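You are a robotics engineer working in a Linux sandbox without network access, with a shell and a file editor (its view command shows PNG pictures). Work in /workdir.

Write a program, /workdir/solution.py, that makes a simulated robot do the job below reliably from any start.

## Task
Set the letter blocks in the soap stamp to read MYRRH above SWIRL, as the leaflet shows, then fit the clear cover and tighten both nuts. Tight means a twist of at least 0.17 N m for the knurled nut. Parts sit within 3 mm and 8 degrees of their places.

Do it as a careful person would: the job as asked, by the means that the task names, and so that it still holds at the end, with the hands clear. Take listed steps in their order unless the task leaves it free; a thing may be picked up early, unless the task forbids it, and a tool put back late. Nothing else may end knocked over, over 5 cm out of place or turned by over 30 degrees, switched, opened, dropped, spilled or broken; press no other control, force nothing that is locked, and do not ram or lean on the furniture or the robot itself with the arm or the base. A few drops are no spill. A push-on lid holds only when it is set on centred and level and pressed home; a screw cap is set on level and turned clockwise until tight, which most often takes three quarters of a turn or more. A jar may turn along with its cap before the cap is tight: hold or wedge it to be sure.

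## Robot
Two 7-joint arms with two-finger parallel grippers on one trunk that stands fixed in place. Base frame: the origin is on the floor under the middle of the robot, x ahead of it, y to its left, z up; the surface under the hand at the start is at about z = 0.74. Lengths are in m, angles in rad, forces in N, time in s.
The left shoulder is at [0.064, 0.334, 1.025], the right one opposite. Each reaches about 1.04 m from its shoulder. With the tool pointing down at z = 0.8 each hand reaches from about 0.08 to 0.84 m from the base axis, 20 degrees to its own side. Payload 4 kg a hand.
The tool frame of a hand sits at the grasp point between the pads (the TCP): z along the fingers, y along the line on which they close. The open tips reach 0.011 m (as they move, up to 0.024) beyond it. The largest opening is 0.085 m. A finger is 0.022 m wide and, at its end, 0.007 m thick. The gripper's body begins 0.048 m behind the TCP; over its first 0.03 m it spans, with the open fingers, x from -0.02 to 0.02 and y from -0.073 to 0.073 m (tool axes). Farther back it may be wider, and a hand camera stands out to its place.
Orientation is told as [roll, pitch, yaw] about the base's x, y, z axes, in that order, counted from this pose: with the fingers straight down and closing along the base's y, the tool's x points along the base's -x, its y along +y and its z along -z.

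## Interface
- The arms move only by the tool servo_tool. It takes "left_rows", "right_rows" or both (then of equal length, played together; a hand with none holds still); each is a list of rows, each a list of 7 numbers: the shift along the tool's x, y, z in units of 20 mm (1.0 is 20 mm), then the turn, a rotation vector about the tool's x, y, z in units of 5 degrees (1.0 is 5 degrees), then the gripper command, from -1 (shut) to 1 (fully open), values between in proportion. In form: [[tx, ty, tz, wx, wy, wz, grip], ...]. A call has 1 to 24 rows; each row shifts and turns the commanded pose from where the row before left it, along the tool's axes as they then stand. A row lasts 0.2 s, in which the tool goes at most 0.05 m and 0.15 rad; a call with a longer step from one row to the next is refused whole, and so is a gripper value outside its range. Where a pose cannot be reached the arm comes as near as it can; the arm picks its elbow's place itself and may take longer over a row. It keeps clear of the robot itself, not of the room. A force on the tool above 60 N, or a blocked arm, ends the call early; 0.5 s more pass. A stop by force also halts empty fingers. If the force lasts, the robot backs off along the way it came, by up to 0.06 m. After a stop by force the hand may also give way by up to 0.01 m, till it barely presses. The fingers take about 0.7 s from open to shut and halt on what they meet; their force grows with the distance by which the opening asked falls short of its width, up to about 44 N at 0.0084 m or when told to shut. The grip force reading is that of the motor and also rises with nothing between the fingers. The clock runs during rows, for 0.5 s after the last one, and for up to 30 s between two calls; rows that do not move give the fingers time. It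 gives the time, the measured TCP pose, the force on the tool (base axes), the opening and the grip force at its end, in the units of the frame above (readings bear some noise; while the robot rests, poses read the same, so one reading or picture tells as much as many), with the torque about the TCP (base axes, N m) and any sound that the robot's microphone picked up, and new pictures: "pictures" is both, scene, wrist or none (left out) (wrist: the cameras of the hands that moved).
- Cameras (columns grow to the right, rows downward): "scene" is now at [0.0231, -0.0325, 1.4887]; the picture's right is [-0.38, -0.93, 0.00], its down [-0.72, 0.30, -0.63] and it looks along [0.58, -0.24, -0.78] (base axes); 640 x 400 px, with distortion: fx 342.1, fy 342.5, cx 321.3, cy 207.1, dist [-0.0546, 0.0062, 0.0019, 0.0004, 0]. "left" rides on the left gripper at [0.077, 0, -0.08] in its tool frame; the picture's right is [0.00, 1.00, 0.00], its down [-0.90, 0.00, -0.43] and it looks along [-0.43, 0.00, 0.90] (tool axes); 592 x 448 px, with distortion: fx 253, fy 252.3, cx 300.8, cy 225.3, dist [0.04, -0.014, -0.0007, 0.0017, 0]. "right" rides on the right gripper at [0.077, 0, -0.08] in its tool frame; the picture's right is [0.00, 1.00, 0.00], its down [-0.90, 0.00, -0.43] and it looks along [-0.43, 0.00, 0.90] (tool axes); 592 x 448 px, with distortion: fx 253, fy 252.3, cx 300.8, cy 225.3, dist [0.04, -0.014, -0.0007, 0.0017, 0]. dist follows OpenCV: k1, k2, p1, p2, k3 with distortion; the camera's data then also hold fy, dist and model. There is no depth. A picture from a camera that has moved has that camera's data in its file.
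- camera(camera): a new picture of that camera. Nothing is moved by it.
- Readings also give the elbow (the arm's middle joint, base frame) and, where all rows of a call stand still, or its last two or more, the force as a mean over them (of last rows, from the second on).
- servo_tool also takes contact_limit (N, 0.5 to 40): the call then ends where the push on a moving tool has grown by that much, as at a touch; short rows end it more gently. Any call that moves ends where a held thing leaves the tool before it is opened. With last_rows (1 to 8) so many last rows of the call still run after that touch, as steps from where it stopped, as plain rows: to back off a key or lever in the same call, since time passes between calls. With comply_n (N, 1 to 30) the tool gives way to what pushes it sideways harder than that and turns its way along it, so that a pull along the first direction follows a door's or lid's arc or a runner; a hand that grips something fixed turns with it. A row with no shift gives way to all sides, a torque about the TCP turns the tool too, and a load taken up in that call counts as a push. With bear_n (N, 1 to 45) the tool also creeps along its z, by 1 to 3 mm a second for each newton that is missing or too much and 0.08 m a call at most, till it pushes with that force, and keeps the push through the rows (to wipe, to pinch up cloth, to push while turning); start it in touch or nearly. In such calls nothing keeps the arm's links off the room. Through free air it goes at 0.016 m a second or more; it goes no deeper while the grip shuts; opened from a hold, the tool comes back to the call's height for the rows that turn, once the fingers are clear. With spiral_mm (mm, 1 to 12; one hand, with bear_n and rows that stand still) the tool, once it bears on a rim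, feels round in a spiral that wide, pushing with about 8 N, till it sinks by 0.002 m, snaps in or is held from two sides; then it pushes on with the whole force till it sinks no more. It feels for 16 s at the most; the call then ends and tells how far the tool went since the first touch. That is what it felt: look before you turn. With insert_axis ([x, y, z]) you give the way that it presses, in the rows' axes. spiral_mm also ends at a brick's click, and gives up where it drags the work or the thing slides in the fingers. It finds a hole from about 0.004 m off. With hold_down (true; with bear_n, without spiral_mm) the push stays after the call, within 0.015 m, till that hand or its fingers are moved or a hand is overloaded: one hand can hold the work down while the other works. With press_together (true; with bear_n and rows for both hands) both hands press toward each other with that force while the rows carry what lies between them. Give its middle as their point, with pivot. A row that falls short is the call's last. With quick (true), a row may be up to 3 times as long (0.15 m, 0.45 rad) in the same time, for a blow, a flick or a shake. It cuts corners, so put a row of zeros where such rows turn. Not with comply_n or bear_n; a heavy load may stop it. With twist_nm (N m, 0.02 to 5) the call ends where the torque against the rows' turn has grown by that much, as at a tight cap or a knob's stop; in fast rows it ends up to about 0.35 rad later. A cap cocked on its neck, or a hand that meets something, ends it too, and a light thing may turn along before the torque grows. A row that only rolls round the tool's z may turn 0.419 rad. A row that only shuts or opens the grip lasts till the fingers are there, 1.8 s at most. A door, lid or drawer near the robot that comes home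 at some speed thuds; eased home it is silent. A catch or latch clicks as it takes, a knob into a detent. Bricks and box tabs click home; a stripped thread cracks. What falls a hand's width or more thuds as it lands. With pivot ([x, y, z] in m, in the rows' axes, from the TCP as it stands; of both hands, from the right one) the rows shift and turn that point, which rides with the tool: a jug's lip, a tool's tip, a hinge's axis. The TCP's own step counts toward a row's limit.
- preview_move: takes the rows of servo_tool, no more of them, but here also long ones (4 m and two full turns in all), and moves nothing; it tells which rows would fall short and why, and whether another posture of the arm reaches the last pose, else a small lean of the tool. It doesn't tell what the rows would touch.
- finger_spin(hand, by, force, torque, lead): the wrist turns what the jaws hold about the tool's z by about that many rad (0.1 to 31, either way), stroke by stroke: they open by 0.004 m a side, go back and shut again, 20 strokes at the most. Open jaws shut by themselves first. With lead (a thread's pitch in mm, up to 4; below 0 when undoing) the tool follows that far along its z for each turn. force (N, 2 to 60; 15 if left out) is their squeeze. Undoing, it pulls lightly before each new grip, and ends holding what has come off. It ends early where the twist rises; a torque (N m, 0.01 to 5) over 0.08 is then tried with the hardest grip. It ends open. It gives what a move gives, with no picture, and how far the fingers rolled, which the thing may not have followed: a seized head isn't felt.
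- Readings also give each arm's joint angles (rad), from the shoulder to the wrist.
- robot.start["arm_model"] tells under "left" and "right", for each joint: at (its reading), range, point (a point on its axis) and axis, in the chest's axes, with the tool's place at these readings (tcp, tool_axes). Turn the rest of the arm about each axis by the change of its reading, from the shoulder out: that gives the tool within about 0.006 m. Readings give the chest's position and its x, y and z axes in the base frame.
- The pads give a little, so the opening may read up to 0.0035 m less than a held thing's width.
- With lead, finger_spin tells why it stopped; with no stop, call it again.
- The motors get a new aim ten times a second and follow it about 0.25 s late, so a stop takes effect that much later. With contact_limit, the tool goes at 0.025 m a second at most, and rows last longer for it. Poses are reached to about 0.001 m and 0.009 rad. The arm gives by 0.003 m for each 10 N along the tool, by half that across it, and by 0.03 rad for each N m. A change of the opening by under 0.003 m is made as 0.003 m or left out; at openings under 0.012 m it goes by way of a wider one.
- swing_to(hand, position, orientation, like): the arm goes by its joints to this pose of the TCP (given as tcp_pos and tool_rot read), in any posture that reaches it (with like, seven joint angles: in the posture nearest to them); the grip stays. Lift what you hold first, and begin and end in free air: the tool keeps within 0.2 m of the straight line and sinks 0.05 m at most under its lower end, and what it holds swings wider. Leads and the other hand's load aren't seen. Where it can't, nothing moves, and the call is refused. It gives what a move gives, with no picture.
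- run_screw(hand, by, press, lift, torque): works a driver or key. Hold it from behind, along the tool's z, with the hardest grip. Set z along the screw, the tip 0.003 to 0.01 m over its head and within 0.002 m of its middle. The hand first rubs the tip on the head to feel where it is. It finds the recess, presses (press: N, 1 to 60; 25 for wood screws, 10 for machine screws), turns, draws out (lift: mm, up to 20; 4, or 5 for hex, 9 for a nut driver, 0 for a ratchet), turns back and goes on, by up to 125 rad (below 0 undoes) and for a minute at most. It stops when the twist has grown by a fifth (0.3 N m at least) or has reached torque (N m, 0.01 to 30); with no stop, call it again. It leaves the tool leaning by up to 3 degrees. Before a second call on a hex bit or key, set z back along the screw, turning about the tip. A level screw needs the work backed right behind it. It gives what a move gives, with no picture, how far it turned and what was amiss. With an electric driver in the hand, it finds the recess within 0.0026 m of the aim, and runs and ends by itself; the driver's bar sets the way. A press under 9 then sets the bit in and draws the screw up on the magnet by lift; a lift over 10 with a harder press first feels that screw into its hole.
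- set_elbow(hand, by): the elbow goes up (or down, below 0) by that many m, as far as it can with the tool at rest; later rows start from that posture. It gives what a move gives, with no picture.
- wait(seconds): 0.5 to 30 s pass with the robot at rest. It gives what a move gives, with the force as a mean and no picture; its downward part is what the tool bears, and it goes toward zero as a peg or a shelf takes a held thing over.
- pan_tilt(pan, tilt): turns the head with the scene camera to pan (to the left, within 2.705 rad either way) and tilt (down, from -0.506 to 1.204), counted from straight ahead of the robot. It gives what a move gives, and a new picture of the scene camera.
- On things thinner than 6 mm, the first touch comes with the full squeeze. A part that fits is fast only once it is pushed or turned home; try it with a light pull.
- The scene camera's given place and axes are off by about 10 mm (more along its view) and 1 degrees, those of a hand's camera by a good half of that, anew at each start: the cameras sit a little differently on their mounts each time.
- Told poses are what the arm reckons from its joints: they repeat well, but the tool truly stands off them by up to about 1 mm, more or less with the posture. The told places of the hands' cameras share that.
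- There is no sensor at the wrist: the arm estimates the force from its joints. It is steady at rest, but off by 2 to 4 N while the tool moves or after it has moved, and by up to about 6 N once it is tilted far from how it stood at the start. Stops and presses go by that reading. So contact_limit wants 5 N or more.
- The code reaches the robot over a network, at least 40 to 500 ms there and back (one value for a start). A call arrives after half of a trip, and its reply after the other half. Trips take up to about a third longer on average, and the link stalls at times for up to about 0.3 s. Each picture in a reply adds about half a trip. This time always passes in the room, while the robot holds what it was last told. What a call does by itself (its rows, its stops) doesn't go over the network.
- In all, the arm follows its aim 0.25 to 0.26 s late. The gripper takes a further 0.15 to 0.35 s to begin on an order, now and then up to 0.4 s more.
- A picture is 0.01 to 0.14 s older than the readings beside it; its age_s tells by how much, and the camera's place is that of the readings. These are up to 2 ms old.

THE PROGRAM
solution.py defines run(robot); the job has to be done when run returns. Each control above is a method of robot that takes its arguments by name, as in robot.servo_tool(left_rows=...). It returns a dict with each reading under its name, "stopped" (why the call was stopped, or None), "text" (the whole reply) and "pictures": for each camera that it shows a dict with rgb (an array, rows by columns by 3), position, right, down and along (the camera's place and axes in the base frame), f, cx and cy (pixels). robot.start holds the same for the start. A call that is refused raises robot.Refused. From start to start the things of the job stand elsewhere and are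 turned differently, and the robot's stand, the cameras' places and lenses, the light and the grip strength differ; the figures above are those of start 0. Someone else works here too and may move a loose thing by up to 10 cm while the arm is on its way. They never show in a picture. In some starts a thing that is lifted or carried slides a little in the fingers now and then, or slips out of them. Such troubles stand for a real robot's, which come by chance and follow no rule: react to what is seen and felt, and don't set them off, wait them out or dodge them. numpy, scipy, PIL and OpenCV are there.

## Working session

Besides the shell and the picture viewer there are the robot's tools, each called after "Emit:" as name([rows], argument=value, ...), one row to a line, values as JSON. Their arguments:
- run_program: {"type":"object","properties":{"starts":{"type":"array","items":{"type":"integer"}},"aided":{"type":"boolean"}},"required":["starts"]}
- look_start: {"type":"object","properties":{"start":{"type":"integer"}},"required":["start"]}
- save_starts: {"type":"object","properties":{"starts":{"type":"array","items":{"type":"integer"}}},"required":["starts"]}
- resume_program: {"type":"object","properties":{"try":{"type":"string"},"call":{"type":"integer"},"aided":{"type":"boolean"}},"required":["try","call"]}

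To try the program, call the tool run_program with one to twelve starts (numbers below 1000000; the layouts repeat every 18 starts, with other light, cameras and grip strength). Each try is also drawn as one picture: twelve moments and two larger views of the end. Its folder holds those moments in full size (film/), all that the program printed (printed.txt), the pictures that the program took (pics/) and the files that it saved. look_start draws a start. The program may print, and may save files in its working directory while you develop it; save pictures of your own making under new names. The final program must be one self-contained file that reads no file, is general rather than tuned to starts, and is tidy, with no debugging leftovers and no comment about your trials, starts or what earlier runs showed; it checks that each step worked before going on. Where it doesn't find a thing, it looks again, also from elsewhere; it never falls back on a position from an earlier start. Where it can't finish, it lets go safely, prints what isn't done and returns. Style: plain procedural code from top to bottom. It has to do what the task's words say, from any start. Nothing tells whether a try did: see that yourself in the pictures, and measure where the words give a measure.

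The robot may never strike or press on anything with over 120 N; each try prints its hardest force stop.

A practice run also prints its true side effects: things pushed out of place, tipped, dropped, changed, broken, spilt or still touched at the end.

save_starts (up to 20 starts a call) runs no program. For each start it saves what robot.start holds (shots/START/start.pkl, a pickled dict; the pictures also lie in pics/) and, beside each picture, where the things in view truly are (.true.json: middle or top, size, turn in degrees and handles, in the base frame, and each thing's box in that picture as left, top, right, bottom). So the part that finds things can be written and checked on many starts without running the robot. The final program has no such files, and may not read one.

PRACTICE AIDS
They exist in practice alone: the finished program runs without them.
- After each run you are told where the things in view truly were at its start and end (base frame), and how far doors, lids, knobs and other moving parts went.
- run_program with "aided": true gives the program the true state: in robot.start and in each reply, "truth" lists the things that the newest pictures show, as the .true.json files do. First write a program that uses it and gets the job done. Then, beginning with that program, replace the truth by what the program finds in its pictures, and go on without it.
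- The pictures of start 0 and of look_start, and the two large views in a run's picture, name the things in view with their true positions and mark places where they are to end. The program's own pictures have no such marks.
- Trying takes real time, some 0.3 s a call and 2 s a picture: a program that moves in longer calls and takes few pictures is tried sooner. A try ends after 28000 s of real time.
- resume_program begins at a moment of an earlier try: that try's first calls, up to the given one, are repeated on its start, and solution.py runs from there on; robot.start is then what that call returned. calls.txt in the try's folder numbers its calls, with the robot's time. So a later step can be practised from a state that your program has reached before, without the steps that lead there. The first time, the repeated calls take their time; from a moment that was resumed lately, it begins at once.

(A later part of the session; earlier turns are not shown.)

```bash
cd /workdir; wc -l src/*.py; cat src/p6.py
```

```text
  367 src/p1.py
  262 src/p2.py
  188 src/p3.py
  252 src/p4.py
  181 src/p5.py
  518 src/p6.py
  280 src/p7.py
 2048 total
# ---------------------------------------------------------------- moving about

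def hand_solids(width):
    """Boxes, in the tool frame, that enclose the gripper and its camera."""
    tip, inner = tip_reach(width), width / 2
    pad = box((-0.011, 0.011), (inner, inner + 0.008), (tip - 0.038, tip))
    return [pad, pad * [1, -1, 1],
            box((-0.016, 0.016), (-inner - 0.028, inner + 0.028), (-0.05, tip - 0.034)),
            box((-0.022, 0.022), (-0.075, 0.075), (-0.085, -0.04)),
            box((-0.056, 0.1), (-0.046, 0.046), (-0.12, -0.083))]


def box_distance(points, corners):
    outside = np.maximum(corners.min(0) - points, points - corners.max(0)).clip(0)
    return np.linalg.norm(outside, axis=1).min(initial=1.0)


def hand_clearance(place, width, points):
    """How far the gripper at this place stays from these points and from the leaflets."""
    solids, local = hand_solids(width), to_local(place, points)
    return min([box_distance(local, solid) for solid in solids]
               + [leaflet_clearance(to_base(place, np.vstack(solids))).min()])


def moving_solids(hand):
    """The gripper and its load, in the tool frame."""
    return hand_solids(opening(hand)) + (state.load.solids if state.load and hand == "right" else [])


def outline(place, hand="right"):
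    return to_base(place, np.vstack(moving_solids(hand)))


def hovering(place, hand="right"):
    """The place above this one at which the hand and its load are over all that stands on the table."""
    return raised(place, max(0.0, SAFE_HEIGHT - outline(place, hand)[:, 2].min()))


def rise(hand="right"):
    if hovering(state.aim[hand], hand)[0][2] > state.aim[hand][0][2] + 2 * MM:
        glide(hovering(state.aim[hand], hand), hand=hand)


def swept(hand, first, last):
    """Where the corners of the hand and its load pass on a swing from one posture to another."""
    return np.vstack([outline(forward_kinematics(hand, angles)[0], hand)
                      for angles in np.linspace(first, last, 14)[1:-1]])


def dips(hand, angles):
    """Whether a swing to this posture would take the hand or its load down among the things on the table."""
    return swept(hand, joints(hand), angles)[:, 2].min() < SAFE_HEIGHT - 4 * MM


def travel(place, hand="right", then=()):
    """Takes the tool over the table to a place, in a posture that also suits the places that follow.

    Where the direct swing is not clear, it goes by way of a place high over the table.
    """
    angles = find_posture(hand, [place, *then])
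    if angles is None or leaflet_clearance(outline(place, hand)).min() < 5 * MM:
        return False
    rise(hand)
    if dips(hand, angles) or leaflet_clearance(swept(hand, joints(hand), angles)).min() < 0.012:
        detour = find_posture(hand, [(np.array([0.5, shoulder(hand)[1], 0.96]), tool_frame(math.pi))])
        detour[6] = (joints(hand)[6] + angles[6]) / 2
        for _ in range(4):
            if dips(hand, detour):
                glide(raised(state.aim[hand], 0.03), hand=hand)
        if not swing(hand, forward_kinematics(hand, detour)[0], detour):
            return False
    for height in (0.03, 0.06, 0.09, 0.12) if dips(hand, angles) else ():
        above = inverse_kinematics(hand, raised(place, height), angles[2])
        if posture_ok(hand, above) and not dips(hand, above):
            return swing(hand, raised(place, height), above) and glide(place, hand=hand)
    return swing(hand, place, angles)


def park(hand):
    travel((np.array(PARKING[hand]), tool_frame(math.pi)), hand)


# ---------------------------------------------------------------- carrying

def cheapest_way(costs, start, goal):
    """The cells, as row and column, from start to goal along which the costs add up to the least."""
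    diagonal = np.array([[0.4, 0, 0.4], [0, 0, 0], [0.4, 0, 0.4]])
    to_go = np.full(costs.shape, np.inf)
    to_go[goal] = 0
    for _ in range(sum(costs.shape)):
        to_go = np.minimum(to_go, grey_erosion(to_go, structure=-diagonal, mode="nearest") + costs)
    to_go, way = np.pad(to_go, 1, constant_values=np.inf), [start]
    while way[-1] != goal:
        row, column = way[-1]
        down, across = divmod((to_go[row:row + 3, column:column + 3] + diagonal).argmin(), 3)
        way.append((row + down - 1, column + across - 1))
    return way


def way_over_table(heights, start, goal):
    """Points from start to goal that keep, where they can, to bare table within easy reach."""
    spots = MAP[::4, ::4]
    radius = round(np.abs(corners_of(state.load.thing)[:, 1]).max() / MAP_CELL) + 4
    beneath = cv2.dilate(heights, cv2.getStructuringElement(cv2.MORPH_ELLIPSE, (2 * radius + 1,) * 2))[::4, ::4]
    x, y = spots[..., 0], spots[..., 1]
    outlying = (x > 0.66) | (y > -0.02) | (np.linalg.norm((spots - shoulder("right"))[..., :2], axis=2) > 0.62)
    costs = (1 + 3 * outlying + 9 * ((x < 0.34) | (y < -0.72))
             + 3 * (beneath > 0) + 4 * (beneath > TABLE + BLOCK_HEIGHT + 2 * MM))
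    first, last = (tuple(np.clip(map_cells(point)[::-1] // 4, 0, np.array(costs.shape) - 1)) for point in (start, goal))
    way = [spots[cell][:2] for cell in cheapest_way(costs, first, last)]
    return np.vstack([start[:2], gaussian_filter1d(way, 1.5, axis=0, mode="nearest")[2:-2], goal[:2]])


def least_height(tool, heights):
    """The height at which the tool, otherwise placed so, has the hand and its load just on these heights."""
    lifts = []
    for solid in moving_solids("right"):
        corners, footprint = to_base(tool, solid), np.zeros(heights.shape, np.uint8)
        cv2.fillConvexPoly(footprint, cv2.convexHull(map_cells(corners)), 1)
        lifts.append(heights[footprint > 0].max(initial=TABLE) - corners[:, 2].min())
    return tool[0][2] + max(lifts)


def low_way(goal, angles):
    """Tool places that take the load to just over its goal, no higher than they must be, ending in this posture."""
    start, offset = state.aim["right"], state.load.hold[0]
    heights = height_map(state.load.thing, SPARE_TOP)
    way = way_over_table(heights, to_base(start, offset), to_base(goal, offset))

    # The tool turns the way round that its joints allow, on the part of the way that is far from the leaflets.
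    between = [forward_kinematics("right", q)[0][1] for q in np.linspace(joints("right"), angles, 12)]
    bearings = np.unwrap([yaw_and_lean(rotation) for rotation in (start[1], *between, goal[1])], axis=0)
    shares = np.r_[0, np.cumsum((np.maximum(way[1:, 0], way[:-1, 0]) < 0.65) + 1e-3)]
    stages = np.c_[way, bearings[0] + np.outer(shares / shares[-1], bearings[-1] - bearings[0])]
    along = np.r_[0, np.cumsum(np.linalg.norm(np.diff(stages, axis=0) * [1, 1, 0.12, 0.12], axis=1) + 1e-9)]
    even = np.linspace(0, along[-1], math.ceil(along[-1] / 0.014) + 1)
    tools = []
    for x, y, yaw, lean in zip(*(np.interp(even, along, column) for column in stages.T)):
        tools.append((np.array([x, y, TABLE]) - tool_frame(yaw, lean) @ offset, tool_frame(yaw, lean)))

    # Low things may have been overlooked while blocks are still about, and to the left of the work area.
    bare = np.where((MAP[..., 1] > -0.02) | (state.load.thing.kind == "block"), TABLE + 0.021, TABLE + 0.007)
    heights = np.maximum(cv2.dilate(heights, np.ones((7, 7), np.uint8)) + 0.012, bare)
    needed = np.array([least_height(tool, heights) for tool in tools])
    needed[-1] = max(needed[-1], goal[0][2] + 5 * MM)
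    ramps = needed - 1.5 * (np.abs(even[:, None] - even) - 0.014).clip(0)
    return [(np.r_[tool[0][:2], z], tool[1]) for tool, z in zip(tools, ramps.max(1))]


def follow(way):
    """Glides along a way, with halts to swing the elbow round where the posture would get bad. True if it got there."""
    for _ in range(6):
        count = max(1, good_stretch(joints("right"), way))
        here = way[count - 1]
        glide(*way[:count], here, here, step=0.026)
        distance, angle = apart(tool_place(), here)
        way, now = way[count:], joints("right")
        log("carried", count, len(way), ((tool_place()[0] - here[0]) / MM).round(1), round(angle, 3), now.round(1))
        if distance > 2 * MM or angle > 0.03:
            return False
        if not way:
            return True
        postures = [inverse_kinematics("right", here, now[2] + swivel) for swivel in (0.3, -0.3)]
        postures = [q for q in postures if posture_ok("right", q, 0.01) and np.abs(q - now).max() < 1.0]
        if not postures or not swing("right", here, max(postures, key=lambda q: good_stretch(q, way))):
            return False
    return False


def carry(goal):
    """Takes the load to just over this place of the tool, low down so that it cannot fall far. True if it got there."""
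    angles = find_posture("right", [raised(goal, 0.065), goal])
    if angles is None:
        return False
    way = low_way(goal, angles)
    if all(leaflet_clearance(outline(place)).min() > 3 * MM for place in way) and follow(way):
        return True
    log("high carry")
    return travel(hovering(goal), then=[goal])


# ---------------------------------------------------------------- taking things and putting them down

def grip_spot(thing, turn):
    """Where a thing is pinched, in axes turned so; its width there; and the level that the tips stay over."""
    if thing.rest != "upright":
        corners = corners_of(thing, about_z(-turn))
        low, high = corners.min(0), corners.max(0)
        return (low + high) / 2 * [1, 1, 0], high[1] - low[1], low[2]
    height, length, width, floor = {"block": (-5.5 * MM, HEAD_LENGTH, HEAD_WIDTH, -BLOCK_HEIGHT),
                                    "nut": (-5.5 * MM, 2 * NUT_RADIUS, 2 * NUT_RADIUS, -NUT_HEIGHT),
                                    "cover": (11.5 * MM, HANDLE_LENGTH, HANDLE_WIDTH, 0.0),
                                    "body": (-4 * MM, BODY_LENGTH, BODY_WIDTH, -BODY_HEIGHT)}[thing.kind]
    return height * UP, width if abs(math.sin(turn)) < 0.5 else length, floor


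def make_grasp(thing, turn, lean, shift=0.0):
    """The grasp with the tool turned so against the thing, and shifted in the direction of that turn."""
    spot, width, floor = grip_spot(thing, turn)
    rotation = tool_frame(turn, lean)
    tip = about_z(turn) @ (spot + [shift, 0, 0]) + 5.5 * MM * rotation[:, 2]
    tip[2] = max(tip[2], floor + 2.5 * MM + 11 * MM * abs(math.sin(lean)))
    tool = within(thing.place, drawn_back((tip, rotation), tip_reach(width)))
    return SimpleNamespace(tool=tool, width=width, lean=lean, turn=turn, shift=shift,
                           opening=min(FULL_OPENING, width + (11 if thing.kind in ("block", "nut") else 26) * MM))


def upright_grasps(thing):
    """The grasps with which a thing can be fitted. A block is taken off its middle, away from its neighbour."""
    shifts = {"block": [4 * MM], "body": [0.0, 0.012, -0.012, 0.024, -0.024]}.get(thing.kind, [0.0])
    return [make_grasp(thing, turn, 0.0, shift * math.cos(turn))
            for shift in shifts for turn in turns_round(12 if thing.kind == "nut" else 2)]


def watch_place(grasp):
    """The tool drawn back along the fingers, from where the camera has the thing in sight."""
    lowest = to_base(grasp.tool, np.vstack(hand_solids(grasp.opening)))[:, 2].min()
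    return drawn_back(grasp.tool, max(0.06, (SAFE_HEIGHT - lowest) / math.cos(grasp.lean)))


def was_barred(grasp):
    """Whether the hand has already failed to get to a grasp that leans about as far and to about the same side."""
    return any(grasp.lean > 0.3 and grasp.tool[1][:, 2] @ direction > 0.95 for direction in state.barred)


def best_grasp(thing, grasps, least_room=0.0):
    """Of the grasps that have room and are in reach, the one with the most room and the least turning.

    When several tries in a row have missed, the next best ones get their turn.
    """
    points = obstacles(thing.place[0], thing)
    grasps = [grasp for grasp in grasps if not was_barred(grasp)]
    for grasp in grasps:
        grasp.room = hand_clearance(grasp.tool, grasp.opening, points)
    ranked = sorted(grasps, key=lambda grasp: (-round(min(grasp.room, 8 * MM), 3), abs(grasp.shift),
                                               apart(grasp.tool, tool_place())[1]))
    usable = (grasp for grasp in ranked if grasp.room > least_room + 0.5 * MM
              and find_posture("right", [watch_place(grasp), grasp.tool, raised(grasp.tool, 0.07)]) is not None)
    choices = list(itertools.islice(usable, state.misses // 2 + 1))
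    return choices[state.misses // 2 % len(choices)] if choices else None


def any_grasp(thing):
    """A grasp with which a thing can be brought to a better spot, or None: the plainest one that has room."""
    counts = {"block": [4], "nut": [2, 12] if thing.rest in ("cone", "rim") else [12]}.get(thing.kind, [2])
    for least_room, count, lean in itertools.product((3 * MM, 0.0), counts, (0.0, 0.2, 0.35, 0.5, 0.65, 0.8)):
        grasps = [make_grasp(thing, turn, lean, shift) for turn in turns_round(count) for shift in (0, 5 * MM, -5 * MM)]
        grasp = best_grasp(thing, grasps, least_room)
        if grasp:
            return grasp
    return None


def seen_again(thing, view):
    """The thing as this view shows it, turned like before if it has like sides; None if it is not there."""
    if thing.kind == "body":
        return stamp() if refit_body(view) else None
    forget(thing)
    for other in note(view):
        alike = (other.kind, other.letter, other.rest) == (thing.kind, thing.letter, thing.rest)
        if alike and flat_distance(other.place[0], thing.place[0]) < 0.02:
            if thing.kind == "cover" and other.place[1][:, 0] @ thing.place[1][:, 0] < 0:
                other.place = other.place[0], about_z(math.pi) @ other.place[1]
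            return other
    state.lost_at = thing.place[0]
    return None


def take(thing, grasp):
    """Grips a thing, an upright one after a look from close by. False if it was not as expected."""
    state.misses += 1
    rise()
    set_opening(grasp.opening)
    if not travel(watch_place(grasp), then=[grasp.tool, raised(grasp.tool, 0.07)]):
        state.barred.append(grasp.tool[1][:, 2])
        raise Mishap("the hand did not get to the part")
    if thing.rest == "upright":
        planned, thing = grasp, seen_again(thing, look())
        if thing is None:
            return False
        grasp = make_grasp(thing, planned.turn, planned.lean, planned.shift)
        distance, angle = apart(grasp.tool, planned.tool)
        if distance > 0.012 or angle > 0.2:
            return False
    glide(drawn_back(grasp.tool, 0.025))
    state.lost_at = thing.place[0]
    forget(thing)
    if not glide(grasp.tool, step=0.005, contact_limit=8):
        blocked = apart(tool_place(), grasp.tool)[0] > 5 * MM
        glide(drawn_back(state.aim["right"], 1.5 * MM))
        if blocked and thing.kind != "body" and shift_blindly(thing.kind):
            return False
        if blocked:
            raise Mishap("the fingers met something on their way down")
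    at_grip = tool_place()
    set_opening(0.0)
    if abs(opening() - grasp.width) > 3.5 * MM:
        raise Mishap("the fingers did not close on the part as they should")
    hold = within(inverse(grasp.tool), thing.place)
    hold[0][[0, 2]] = to_local(at_grip, thing.place[0])[[0, 2]]
    pick_up(thing, hold)
    return True


def pick_up(thing, hold):
    """Notes that the fingers hold this thing, at this place of the tool frame."""
    state.load = SimpleNamespace(thing=thing, hold=hold, width=opening(), solids=solids_of(moved(thing, hold)))
    state.lost_at, state.misses = None, 0


def tool_for(place):
    """The tool's place that brings the load to this place."""
    return within(place, inverse(state.load.hold))


def release():
    width, state.load = state.load.width, None
    set_opening(width + 8 * MM)
    rise()


def free_places(wanted, tipping):
    """Level places for the load, tipped so, that have room all round; those near the wanted spot first."""
    corners = corners_of(state.load.thing, tipping)
    spots = np.array(list(itertools.product(np.arange(0.385, 0.59, 0.02), np.arange(-0.56, -0.09, 0.02))))
    for spot in sorted(spots, key=lambda spot: flat_distance(spot, wanted)):
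        points = obstacles(spot, state.load.thing)
        places = [level_place(*spot, TABLE - corners[:, 2].min(), yaw) for yaw in turns_round(12)]
        tools = [tool_for((place[0], place[1] @ tipping)) for place in places]
        for place, tool in sorted(zip(places, tools), key=lambda pair: apart(pair[1], tool_place())[1]):
            if (box_distance(to_local(place, points)[:, :2], corners[:, :2]) > 0.03
                    and hand_clearance(tool, state.load.width + 8 * MM, points) > 8 * MM and wrist_stays_bent(tool)):
                yield place, tool


def put_down(suits=lambda place: True, tipping=np.eye(3), wanted=None):
    """Sets the load, tipped so, on a free spot that suits, near the wanted one or else near by. Then looks at it."""
    thing = state.load.thing
    for place, tool in free_places(wanted or tool_place()[0], tipping):
        if suits(place) and carry(tool):
            lowest = to_base(tool, np.vstack(hand_solids(opening())))[:, 2].min()
            glide(raised(tool, TABLE + MM - lowest), step=0.002, contact_limit=6)
            release()
            state.body = place if thing.kind == "body" else state.body
            state.lost_at = place[0]
            note(look_at(moved(thing, place)))
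            return
    raise Mishap("there is no room to put the part down")


def bring_nearer(thing, suits):
    """Carries a thing, in whatever grasp reaches it, to a free spot that suits."""
    grasp = any_grasp(thing)
    if grasp is None:
        forget(thing)
        state.lost_at = thing.place[0]
        if not pinch(thing.kind, thing.place[0], heading(thing.place[1][:, 0])):
            raise Mishap("a part cannot be reached")
    elif take(thing, grasp):
        put_down(lambda place: suits(moved(thing, place)))


def shift_blindly(kind):
    """Closes the fingers on a part that lies in an unknown way, and sets it down on a free spot. True if it did."""
    width = opening()
    set_opening(0.0)
    log("pinched", tool_place()[0].round(4), opening())
    if opening() < 8 * MM:
        set_opening(width)
        return False
    tips = to_base(tool_place(), tip_reach(opening()) * UP)
    place = tips + (0 if kind == "cover" else 0.012) * UP, about_z(yaw_and_lean(tool_place()[1])[0])
    pick_up(make_thing(kind, None), within(inverse(tool_place()), place))
    glide(raised(state.aim["right"], 0.035), step=0.005)
    put_down()
    return True


def pinch(kind, point, yaw):
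    """Feels for a part at this point, as low down as the known things round it allow. True if it was set aside."""
    state.misses += 1
    points, choices = obstacles(point, None), []
    turns = np.radians([0, 180] if kind == "cover" else [0, 180, 90, 270, 45, 135, 225, 315])
    shifts = np.array([0, 3, -3, 6, -6, 9, -9]) * MM
    for width, turn, shift in itertools.product([0.04, 0.03] if kind == "block" else [0.04], turns, shifts):
        spot = within(level_place(*point[:2], 0, yaw + turn), level_place(shift, 0, 0, 0))
        gaps = (np.abs(to_local(spot, points)[:, :2]) - [0.011, width / 2 + 0.008]).max(1)
        floors = [points[gaps < margin * MM, 2].max(initial=TABLE) for margin in (0.5, 2, 4)]
        tool = spot[0] + (floors[0] + 2.5 * MM + tip_reach(0.0)) * UP, tool_frame(yaw + turn)
        choices.append((floors, width, tool))
    for _, width, tool in sorted(choices, key=lambda choice: choice[0]):
        if travel(raised(tool, 0.08), then=[tool]):
            set_opening(width)
            log("pinch", tool[0].round(4), np.degrees(yaw_and_lean(tool[1])[0]).round(), width)
            if not glide(tool, step=0.005, contact_limit=6):
                glide(raised(state.aim["right"], 3 * MM))
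            return shift_blindly(kind)
    return False


# ---------------------------------------------------------------- getting hold of parts, fallen ones too

def tipping_grasp(thing, least_room):
    """A steeply leaning grasp of a fallen part, whose closing line it can be tipped about; or None."""
    shift = 7 * MM if thing.rest not in ("top", "cone") else 9 * MM if thing.kind == "block" else 0.0
    turns = turns_round(1 if thing.rest != "top" else 4 if thing.kind == "block" else 12)
    grasps = [make_grasp(thing, turn, math.radians(50), shift) for turn in turns]
    return best_grasp(thing, [grasp for grasp in grasps if wrist_stays_bent(grasp.tool)], least_room)


def seen_close_by(fallen):
    """A fallen part as a new look shows it, if need be one from the side, out of the glare; None if it is not there."""
    for aside in (0.0, 0.05, 0.11, -0.09):
        forget(fallen)
        for seen in note(look_at(fallen, aside)):
            near = flat_distance(seen.place[0], fallen.place[0]) < 0.025
            if near and seen.kind == fallen.kind and seen.rest != "upright":
                return seen
    return None


def raise_up(thing):
    """One step toward standing a fallen part up: tips it over, or lays it where there is room for that."""
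    thing = seen_close_by(thing)
    if thing is None:
        return
    grasp = tipping_grasp(thing, 3 * MM) if state.misses < 2 else None
    if grasp is None:
        bring_nearer(thing, lambda laid: tipping_grasp(laid, 10 * MM))
    elif take(thing, grasp):
        angle = math.radians(min(90, RESTS[thing.kind][thing.rest][0]))
        put_down(tipping=about_y(-angle) @ about_z(-grasp.turn))


def look_alikes(view, kind):
    """The solids of the leaflets, and of the known things that are of much the same colour as parts of this kind."""
    lean = about_y(LEAFLET_LEAN)
    solids = [to_base(foot, box((0,), (-half, half), (0, 0.1)) @ lean.T) for foot, half in state.leaflets]
    solids += [solid for thing in state.things if MATERIAL[thing.kind] == MATERIAL[kind] for solid in solids_of(thing)]
    if kind == "block":
        solids += stud_solids(state.body)
        seats = {slot: seat_place(state.body, slot) for slot in state.filled}
        solids += [block_solids(seat)[0] for slot, seat in seats.items()
                   if block_is_set(view, slot) or not in_sight(view, seat[0])]
    return solids + [solid for end in state.nutted for solid in nut_solids(nut_place(state.body, end))]


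def find_stray(view, kind, near):
    """The middle and the heading of the densest patch near by that looks like such a part, however it lies; or None."""
    grid = plane_grid(0.09, 0.09, MM) + [*near[:2], SPARE_TOP]
    image = rectify(view, materials(view)[MATERIAL[kind]] * (1 - hidden_mask(view, look_alikes(view, kind))), grid)
    density = smooth(image * (1 - (kind == "cover") * remap(state.racks, map_cells(grid))), 7)
    peak = grid.reshape(-1, 3)[density.argmax()]
    log("stray", peak.round(3), density.max().round(2))
    if density.max() < (0.3 if kind == "block" else 0.42):
        return None
    _, labels = cv2.connectedComponents((smooth(image, 1.5) > 0.4).astype(np.uint8))
    distances = np.linalg.norm(grid - peak, axis=2)
    label = np.bincount(labels[(labels > 0) & (distances < 0.012)], minlength=1).argmax()
    points = grid[(labels == label) & (distances < 0.02)]
    return peak, min(np.radians(range(0, 180, 5)), key=lambda yaw: np.ptp(points @ about_z(yaw)[:, 1]))


def rescue(kind, have_it):
    """Looks where a part was lost, and sets it aside if it lies on or against something. True if that helped."""
    for _ in range(2):
        view = look_over(state.lost_at)
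        note(view)
        stray = None if have_it() else find_stray(view, kind, state.lost_at)
        if stray is None:
            return have_it()
        state.lost_at = stray[0]
    return pinch(kind, stray[0], stray[1] + state.misses // 2 * math.pi / 4 * (kind != "cover"))


def gather(kind):
    """Sees to it that all parts of a kind that are still to be fitted are known, and stand upright on the table."""
    def fallen():
        return [thing for thing in state.things if thing.kind == kind and thing.rest != "upright"]

    def have_it():
        return bool(fallen()) or not parts_missing(kind)

    for _ in range(15):
        if not parts_missing(kind):
            return
        hint = state.body[0] if state.lost_at is None else state.lost_at
        if fallen():
            raise_up(best_of(fallen()))
        elif state.lost_at is None or not any(rescue(kind, have_it) for _ in range(3)):
            search(have_it, hint)
            state.lost_at = hint
    raise GiveUp(f"a {kind} was not found")


def fitting_grasp(thing, goals):
    """A grasp with which the thing can be brought straight to one of the goals, or None."""
    def leads_to(grasp, goal):
        tool = within(goal, within(inverse(thing.place), grasp.tool))
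        return find_posture("right", [raised(tool, 0.065), tool]) is not None

    return best_grasp(thing, [grasp for grasp in upright_grasps(thing) if any(leads_to(grasp, goal) for goal in goals)])


def fetch(kind, letter, goals):
    """Gets such a part into the fingers, held so that it can go to one of the goals."""
    for _ in range(8):
        gather(kind)
        parts = [thing for thing in state.things if (thing.kind, thing.letter, thing.rest) == (kind, letter, "upright")]
        thing = min(parts, key=lambda thing: flat_distance(thing.place[0], state.body[0]))
        grasp = fitting_grasp(thing, goals)
        if grasp is None:
            bring_nearer(thing, lambda laid: fitting_grasp(laid, goals))
        elif take(thing, grasp):
            return
    raise Mishap("the part could not be taken")
```

```bash
cd /workdir; cat src/p7.py src/p5.py
```

```text
# ---------------------------------------------------------------- the blocks and the cover

def bring_over(goals_on):
    """Brings the load over one of its goals on the stamp. Gives the tool's place for the load to be home."""
    for _ in range(4):
        tools = [tool_for(goal) for goal in goals_on(state.body)]
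        order = sorted(range(len(tools)), key=lambda index: apart(tools[index], tool_place())[1])
        index = next((index for index in order if carry(tools[index])), None)
        if index is None:
            raise Mishap("the stamp is out of reach")
        if refit_body(look()):
            return tool_for(goals_on(state.body)[index])
    raise Mishap("the stamp does not keep its place")


def lower_home(tool, entry):
    """Lowers the load by touch, and feels round if it lands on the rim at that height. True if it is home.

    A load that has slid down in the fingers is home a few millimetres early.
    """
    def height():
        return tool_place()[0][2] - tool[0][2]

    early = min(entry - 1.5 * MM, 9 * MM)
    if glide(raised(tool, entry + 8 * MM), step=0.006, contact_limit=8):
        log("above", ((tool_place()[0] - state.aim["right"][0]) / MM).round(1))
        glide(raised(tool, -4 * MM), step=0.002, contact_limit=6)
    log("down", ((tool_place()[0] - tool[0]) / MM).round(1), state.reading["right_wrist_force"])
    if early < height() < entry + 8 * MM:
        servo("right", [still_row("right")] * 4, bear_n=8, spiral_mm=3)
        state.aim["right"] = tool_place()
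        log("spiral", ((tool_place()[0] - tool[0]) / MM).round(1))
    return height() < early


def block_is_set(view, slot):
    seat = seat_place(state.body, slot)
    block = read_block(view, seat)
    log("check", slot, block and (block.letter, round(block.score, 2), (to_local(seat, block.place[0]) / MM).round(1)))
    return block and block.letter == TEXT[slot] and np.all(np.array(apart(block.place, seat)) < [1.7 * MM, 0.12])


def check_socket(slot, aslant):
    """Takes a new look at a socket, from above or from that far off. True if its block sits in it."""
    view = look_over(seat_place(state.body, slot)[0], aslant)
    refit_body(view)
    return block_is_set(view, slot)


def proofread(view, slots):
    """Strikes off a slot whose block shows neither in this view nor in one from straight above."""
    for slot in [slot for slot in slots if not block_is_set(view, slot)]:
        if not check_socket(slot, 0.0):
            state.filled.remove(slot)
            state.lost_at = seat_place(state.body, slot)[0]
            raise Mishap(f"the block {TEXT[slot]} does not sit in its socket")


def set_block(slot):
    def goals_on(body):
        return [seat_place(body, slot)]

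    # A block that was lost over its socket may have dropped right into it.
    if state.lost_at is not None and check_socket(slot, 0.05) and check_socket(slot, -0.05):
        state.filled.append(slot)
        return
    fetch("block", TEXT[slot], goals_on(state.body))
    if not lower_home(bring_over(goals_on), BLOCK_HEIGHT - HEAD_HEIGHT):
        raise Mishap("the block did not go into its socket")
    release()
    state.filled.append(slot)
    glide(raised(state.aim["right"], 0.016))
    view = look()
    refit_body(view)
    proofread(view, [slot])


def fit_cover():
    def goals_on(body):
        return [cover_place(body), cover_place((body[0], about_z(math.pi) @ body[1]))]

    gather("cover")
    view = look_over(state.body[0])
    refit_body(view)
    proofread(view, range(len(TEXT)))
    fetch("cover", "", goals_on(state.body))
    if not lower_home(bring_over(goals_on), STUD_HEIGHT - COLLAR_HEIGHT):
        raise Mishap("the cover did not go over the studs")
    release()
    state.covered = True
    glide(raised(state.aim["right"], 0.05))
    if not cover_is_on(look()) and not cover_is_on(look_over(state.body[0])):
        state.covered, state.lost_at = False, state.body[0]
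        raise Mishap("the cover does not sit on the stamp")


def cover_is_on(view):
    refit_body(view)
    score, place = match_handle(view, cover_place(state.body), 6 * MM, [0])
    log("cover", round(score, 2), (to_local(cover_place(state.body), place[0]) / MM).round(1), apart(place, cover_place(state.body))[1].round(2))
    return score > 0.7 and apart(place, cover_place(state.body))[0] < 3.5 * MM


# ---------------------------------------------------------------- the nuts

def two_hand_plan(body, end):
    """The left tool's place at the other end and the right tool's yaw for the nut of this end, or None.

    The hands have room for each other if the stamp lies across the table with this end to the right.
    """
    near, far = nut_place(body, end)[0], nut_place(body, 1 - end)[0]
    if abs(heading(far - near) - math.pi / 2) > 0.4 or far[0] > 0.53 or far[1] < -0.3:
        return None
    left = raised(make_grasp(moved(stamp(), body), math.pi * (1 - end), -0.6, STUDS[0, 0]).tool, 2 * MM)
    if (hand_clearance(left, FULL_OPENING, obstacles(far, stamp())) < 5 * MM
            or find_posture("left", [drawn_back(left, 0.1), left]) is None):
        return None
    yaw = heading(far - near) - 0.6
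    angles = find_posture("right", [(near + height * UP, tool_frame(yaw)) for height in (0.08, 0.015)])
    return (left, yaw) if angles is not None and -2.5 < angles[6] < 2.8 - SPIN_SWEEP else None


def move_stamp(end):
    """Lifts the stamp by its sides and lays it where both hands can work at this end."""
    for _ in range(4):
        if two_hand_plan(state.body, end):
            return
        grasp = best_grasp(stamp(), upright_grasps(stamp())) or any_grasp(stamp())
        if grasp is None:
            raise GiveUp("there is no room to take hold of the stamp")
        if take(stamp(), grasp):
            put_down(lambda place: two_hand_plan(place, end), wanted=(0.385, -0.22))
    raise Mishap("the stamp did not get to where both hands can work at it")


def steady_stamp(left):
    """The left hand takes hold of the stamp's sides at this place of its tool."""
    if not (travel(drawn_back(left, 0.1), "left", then=[left]) and glide(drawn_back(left, 0.03), hand="left")
            and glide(left, hand="left", step=0.005, contact_limit=8)):
        raise Mishap("the left hand did not get to the stamp")
    set_opening(0.0, "left")
    log("left", opening("left"), state.reading["left_wrist_force"], state.reading["left_grasp_force"])
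    if abs(opening("left") - BODY_WIDTH) > 3.5 * MM:
        raise Mishap("the left hand did not close on the stamp as it should")


def free_stamp():
    if state.aim["left"][0][2] < 0.95:
        set_opening(FULL_OPENING, "left")
        glide(drawn_back(state.aim["left"], 0.1), hand="left")
        park("left")


def spin(angle, torque):
    """Turns the nut with the fingers, clockwise if the angle is above 0. True if it ended at this torque."""
    reply = take_reading(state.robot.finger_spin(hand="right", by=angle, force=15, torque=torque,
                                                 lead=math.copysign(NUT_PITCH / MM, angle)))
    state.aim["right"], state.grip["right"] = tool_place(), 2 * opening() / FULL_OPENING - 1
    log("spin", reply.get("fingers rolled"), reply["stopped"], tool_place()[0], joints("right")[6], opening())
    return "torque" in (reply["stopped"] or "")


def run_down(tool):
    """Spins the nut down, two turns at a time, from this place of the tool. True if it comes tight on the cover.

    A nut that is tight gets a harder twist on top, as far as the fingers' grip allows, and is then tried again.
    One that is tight after a few turns has jammed on the thread.
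    """
    for turns in range(2, 14, 2):
        if spin(4 * math.pi, 1.1 * NUT_TORQUE):
            spin(0.5, 1.6 * NUT_TORQUE)
            if spin(0.5, 1.1 * NUT_TORQUE):
                return turns > 4
        if opening() < 2 * NUT_RADIUS:
            break
        glide(raised(tool, -min(turns * NUT_PITCH, NUT_START - NUT_SEAT)))
    return False


def unscrew():
    """Takes a nut that has not gone on well off its stud again, unless it has fallen off by itself."""
    for _ in range(8):
        if opening() < 2 * NUT_RADIUS - 3.5 * MM:
            return
        if opening() < 2 * NUT_RADIUS + 3.5 * MM:
            state.grip["right"], nut = -1.0, make_thing("nut", (np.zeros(3), np.eye(3)))
            pick_up(nut, inverse(make_grasp(nut, 0.0, 0.0).tool))
            return
        spin(-4 * math.pi, 4 * NUT_TORQUE)
    raise GiveUp("a nut is stuck on its stud")


def tighten_nut():
    end = len(state.nutted)
    gather("nut")
    move_stamp(end)
    yaw = two_hand_plan(state.body, end)[1]

    def goals_on(body):
        return [(nut_place(body, end, NUT_START)[0], tool_frame(yaw) @ state.load.hold[1])]

    fetch("nut", "", [within(nut_place(state.body, end), level_place(0, 0, 0, turn)) for turn in range(6)])
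    bring_over(goals_on)
    plan = two_hand_plan(state.body, end)
    if plan is None:
        raise Mishap("the stamp has been moved")
    steady_stamp(plan[0])
    if not refit_body(look()):
        raise Mishap("the stamp has moved")
    tool = tool_for(goals_on(state.body)[0])
    if not lower_home(tool, STUD_HEIGHT + NUT_HEIGHT - NUT_START):
        raise Mishap("the nut did not go onto the stud")
    state.load, state.lost_at = None, tool[0]
    if not run_down(tool):
        unscrew()
        raise Mishap("the nut did not come tight on the cover")
    state.nutted.append(end)
    rise()
    free_stamp()


# ---------------------------------------------------------------- the job

def let_go():
    """Leaves both hands empty and raised."""
    free_stamp()
    if state.load:
        put_down()
    else:
        set_opening(max(opening() + 8 * MM, 0.03))
        rise()


def next_step():
    """The first thing that is still to do, and the function that does it; None if the job is done."""
    for slot, letter in enumerate(TEXT):
        if slot not in state.filled:
            return f"set {letter} in socket {slot + 1}", functools.partial(set_block, slot)
    if not state.covered:
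        return "fit the cover", fit_cover
    if len(state.nutted) < len(STUDS):
        return f"tighten nut {len(state.nutted) + 1}", tighten_nut
    return None


def do_the_job():
    """Takes the steps in their order. After a mishap it clears up, looks again and goes on from what it sees."""
    tries, shaken = Counter(), False
    while next_step():
        name, step = next_step()
        tries[name] += 1
        if tries[name] > 8:
            raise GiveUp(f"it could not {name}")
        try:
            if shaken:
                let_go()
                if state.lost_at is not None:
                    note(look_over(state.lost_at))
                find_stamp()
            shaken = False
            step()
        except (Mishap, state.robot.Refused) as mishap:
            print(f"Trying again to {name}: {mishap}.")
            shaken = True


def run(robot):
    begin(robot)
    try:
        park("left")
        get_to_know_the_table()
        do_the_job()
        print("Done: the stamp reads MYRRH above SWIRL, the cover is on and both nuts are tight.")
    except GiveUp as reason:
        print(f"Not done, as {reason}. Still to do: {next_step()[0]}, and the steps after it.")
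        try:
            let_go()
        except Mishap as mishap:
            print(f"While letting go: {mishap}.")
    park("right")
# ---------------------------------------------------------------- keeping track of the table

MAP_CELL = 2.5 * MM
MAP = plane_grid(0.36, 0.62, MAP_CELL) + [0.6, -0.3, RACK_TOP]


def stamp():
    return make_thing("body", state.body)


def on_stamp(point):
    return (np.abs(to_local(state.body, point)[:2]) < [BODY_LENGTH / 2, BODY_WIDTH / 2]).all()


def map_cells(points):
    """The column and the row of the map for each point."""
    return np.round((np.asarray(points) - MAP[0, 0])[..., :2] * [1, -1] / MAP_CELL).astype(np.int32)


def note_racks(view):
    """Adds the wood in this view to the map, and outlines the racks: the wood that is wide enough for one."""
    in_view = (in_picture(view, project(view, MAP)) & (rectify(view, hidden_mask(view), MAP) == 0)
               & (np.linalg.norm(MAP - view["position"], axis=2) < 1.5 * (view["position"][2] - RACK_TOP)))
    state.wood[in_view] = rectify(view, materials(view)["wood"], MAP)[in_view] > 0.5
    wide = cv2.dilate(cv2.erode(closed(state.wood, 7), np.ones((19, 19), np.uint8)), np.ones((17, 17), np.uint8))
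    state.racks = np.zeros_like(wide)
    for contour in cv2.findContours(wide, cv2.RETR_EXTERNAL, cv2.CHAIN_APPROX_SIMPLE)[0]:
        cv2.fillConvexPoly(state.racks, np.round(cv2.boxPoints(cv2.minAreaRect(contour))).astype(np.int32), 1)


def on_rack(point):
    return sample(state.racks, map_cells([point]))[0] > 0


def on_table(thing):
    return not on_stamp(thing.place[0]) and not on_rack(thing.place[0])


def behind_studs(view, point):
    """Whether the ray to this point passes the top of a stud, so that what it shows may be a nut on that."""
    crossing = on_level(view, project(view, point), state.body[0][2] + NUT_SEAT)
    return any(flat_distance(crossing, nut_place(state.body, end)[0]) < NUT_RADIUS for end in (0, 1))


def known_solids():
    return [solid for thing in state.things + [stamp()] for solid in solids_of(thing)]


def parts_missing(kind):
    """How many of the parts of this kind that are still to be fitted are not known to stand upright on the table."""
    wanted = {"block": [letter for slot, letter in enumerate(TEXT) if slot not in state.filled],
              "cover": [""] * (not state.covered), "nut": [""] * (len(STUDS) - len(state.nutted))}[kind]
    known = [thing.letter for thing in state.things if thing.kind == kind and thing.rest == "upright"]
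    return sum((Counter(wanted) - Counter(known)).values())


def note(view):
    """Brings the stamp's place, the racks and the loose things up to date. Gives the things in this view."""
    state.body = find_body([view]) or state.body
    if state.load:
        return []
    note_racks(view)
    found = find_upright_blocks(view) + find_nuts(view, solids_of(stamp())) + find_covers(view)
    for thing in found:
        if thing.letter not in TEXT and not on_stamp(thing.place[0]):
            top = on_level(view, project(view, thing.place[0]), SPARE_TOP)
            thing.kind, thing.place = "spare", (top, thing.place[1])
    found = [thing for thing in found
             if (thing.kind == "spare" or on_table(thing)) and not behind_studs(view, thing.place[0])]
    kept = [old for old in state.things if (old.rest == "upright" or not in_sight(view, old.place[0]))
            and all(flat_distance(old.place[0], new.place[0]) > 14 * MM for new in found)]
    state.things = found + [old for old in kept if old.kind == "spare" or on_table(old)]
    fallen = list(filter(on_table, find_fallen_blocks(view, known_solids()))) if parts_missing("block") else []
    state.things += fallen
    return found + fallen


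def forget(thing):
    state.things = [other for other in state.things if other is not thing]


def height_map(but, rack_height):
    """The height of all that stands on the table, but for one thing; 0 where the table is bare."""
    things = [thing for thing in state.things if thing is not but] + ([] if but and but.kind == "body" else [stamp()])
    heights = np.zeros(MAP.shape[:2], np.float32)
    for solid in sorted((solid for thing in things for solid in solids_of(thing)), key=lambda s: s[:, 2].max()):
        cv2.fillConvexPoly(heights, cv2.convexHull(map_cells(solid)), solid[:, 2].max())
    return np.maximum(heights, state.racks * np.float32(rack_height))


def obstacles(near, but):
    """Points on the tops of all that stands near this point, but for one thing."""
    heights = height_map(but, RACK_TOP)
    points = np.c_[MAP[heights > 0][:, :2], heights[heights > 0]]
    return points[np.linalg.norm(points[:, :2] - near[:2], axis=1) < 0.22]


def survey_places(wider):
    """Tool places from which the camera sees the whole work area, the far row last."""
    rows = [(0.44, 0.0, (-0.07, -0.32, -0.57)), (0.58, 0.0, (-0.59, -0.32, -0.05)), (0.72, 0.22, (-0.04, -0.32, -0.59))]
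    if wider:
        rows = [(0.35, 0.0, (-0.1, -0.45)), (0.46, 0.0, (-0.72, -0.45, -0.2, 0.07)),
                (0.62, 0.15, (0.07, -0.2, -0.45, -0.72)), (0.76, 0.5, (-0.68, -0.45, -0.2, 0.03))]
    return [(np.array([x, y, 0.92]), tool_frame(math.pi, lean)) for x, lean, ys in rows for y in ys]


def look_over(point, aslant=0.0):
    """A view with the camera right above this point, or that far off it, or as near to that as the hand gets."""
    toward = heading(shoulder("right") - point)
    for short, lean, turn in itertools.product((aslant, -aslant, 0.07, -0.07, 0.12), (0.2, 0.45), (0.0, 0.8, -0.8)):
        rotation = tool_frame(toward + turn, lean)
        camera = np.r_[point[:2], TABLE + 0.21] + short * about_z(toward)[:, 0]
        if travel((camera - rotation @ CAMERA_MOUNT, rotation)):
            break
    return look()


def look_at(thing, aside=0.0):
    """A view of where this thing should be. A nut is seen aslant, which tells its top from its foot."""
    return look_over(thing.place[0], aside + 0.06 * (thing.kind == "nut"))


def search(have_it, hint):
    """Looks at the spot hinted at, then over the whole table from two sets of places, until it is found."""
    note(look_over(hint))
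    for wider in (False, True):
        for place in sorted(survey_places(wider), key=lambda place: flat_distance(place[0] + [0.05, 0, 0], hint)):
            if have_it():
                return True
            state.looks_left -= 1
            if state.looks_left < 0:
                raise GiveUp("a part was not found, however often it was looked for")
            if travel(place):
                note(look())
    return have_it()


def find_stamp():
    before = state.body
    if not search(lambda: state.body is not before, before[0]):
        raise GiveUp("the stamp was not found again")


def refit_body(view):
    """Finds the stamp in this view, or else elsewhere. True if it is about where it was thought to be."""
    before = state.body
    body, share, _ = match_body(view, before, 8 * MM, range(-6, 7, 3))
    log("refit", round(share, 2), np.round(apart(body, before), 4))
    if share < 0.45:
        find_stamp()
        return False
    state.body = body
    distance, angle = apart(body, before)
    return distance < 5 * MM and angle < 0.08


def views_of_body():
    """Views of the stamp from several sides."""
    toward, views = heading(shoulder("right") - state.body[0]), []
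    for turn, lean in ((1.6, 0), (0, 0), (0, 0.45), (-1.6, 0), (1.3, 0.35), (-1.3, 0.35), (0.8, 0.2), (-0.8, 0.2)):
        if len(views) < 5 and travel(drawn_back((state.body[0], tool_frame(toward + turn, lean)), 0.09 + 0.05 * lean)):
            views.append(look())
    return views


def get_to_know_the_table():
    """Finds the leaflets and the stamp, calibrates the camera on the stamp, and notes all the loose things."""
    for wider in (False, True, False, True):
        views = [look() for place in survey_places(wider) if travel(place)]
        state.leaflets = state.leaflets or find_leaflets(views[-3:])
        state.body = find_body(views)
        if state.body and calibrate(views + views_of_body(), state.body):
            body, views = state.body, [aim_view(view, state.errors) for view in views]
            state.leaflets = find_leaflets(views[-3:]) or state.leaflets
            for view in views:
                note(view)
            state.body = body
            return
    raise GiveUp("the stamp body was not found")
```

View /workdir/runs/055_start311/film.png

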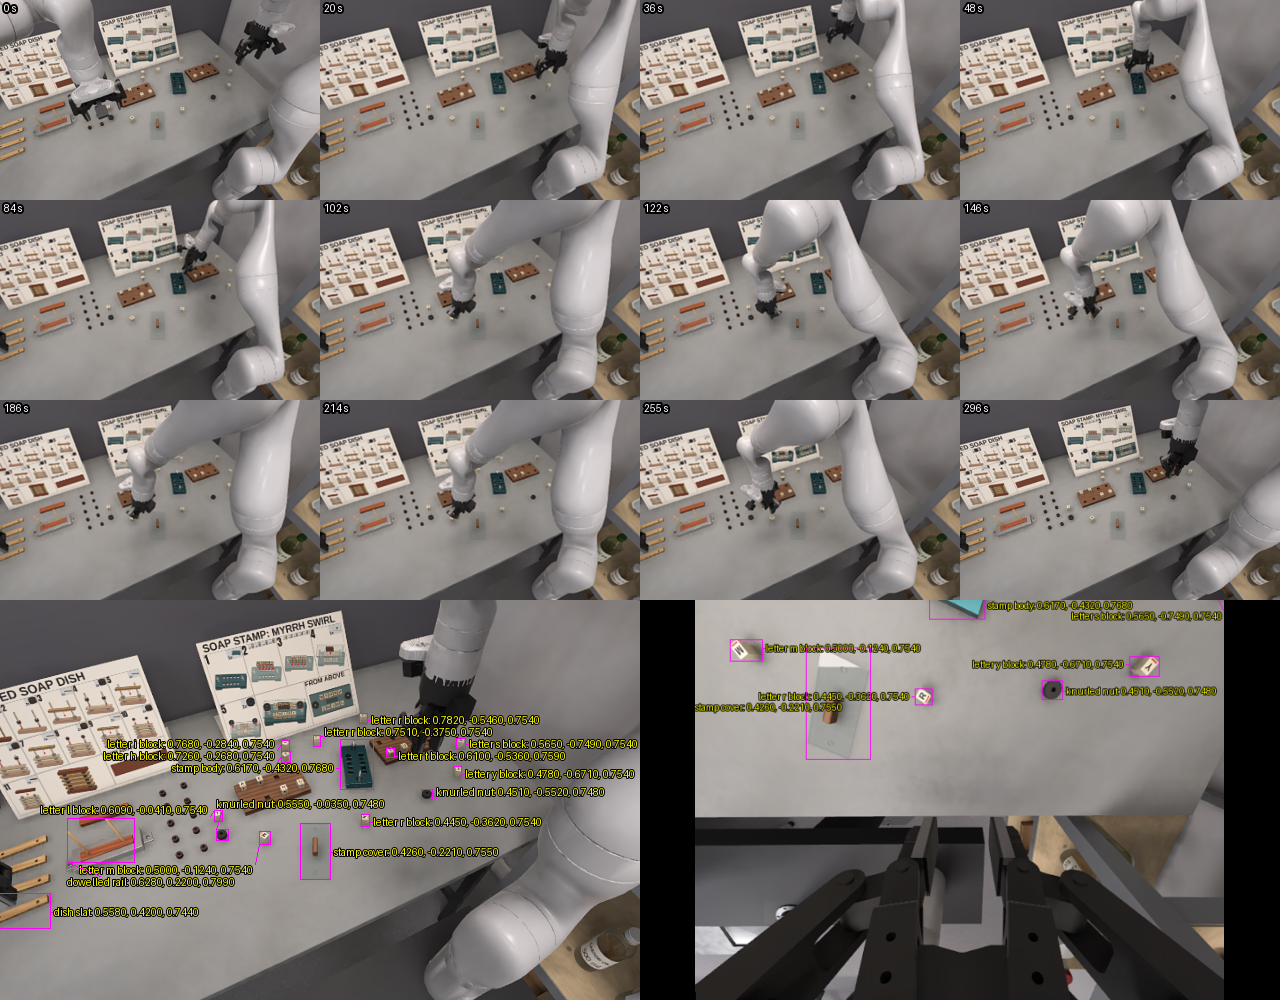

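```bash
cd /workdir; cat dev/sheet.py; python3 dev/sheet.py 055_start311 80 160 3; cat runs/055_start311/pics/036_right.json | head -50
```

```text
"""sheet.py run t0 t1: the program's pictures of that time"""
import sys, glob, cv2, numpy as np
run='/workdir/runs/'+sys.argv[1]; t0,t1=map(float,sys.argv[2:4]); cols=int(sys.argv[4]) if len(sys.argv)>4 else 6
files=sorted(glob.glob(run+'/pics/*_right.png'))[1:]
cams=[l.split()[:2] for l in open(run+'/calls.txt') if 'camera' in l]
tiles=[]; w=1500//cols
for f,c in zip(files,cams):
    if t0<=float(c[1])<=t1:
        im=cv2.resize(cv2.imread(f)[:380],(w,w*380//592),interpolation=cv2.INTER_AREA); cv2.putText(im,c[0]+' '+c[1],(3,14),0,0.5,(0,0,255),2); tiles.append(im)
tiles+=[0*tiles[0]]*(-len(tiles)%cols)
cv2.imwrite('/tmp/v.png',np.vstack([np.hstack(tiles[i:i+cols]) for i in range(0,len(tiles),cols)])); print(len(tiles))
12
{"position": [0.6112, -0.5147, 0.9121], "right": [-0.9806, 0.1962, 0.0037], "down": [0.1787, 0.8851, 0.4297], "along": [0.0811, 0.4221, -0.903], "f": 253.0, "cx": 300.8, "cy": 225.3, "fy": 252.3, "dist": [0.04, -0.014, -0.0007, 0.0017, 0], "model": "radial", "age_s": 0.107}
```

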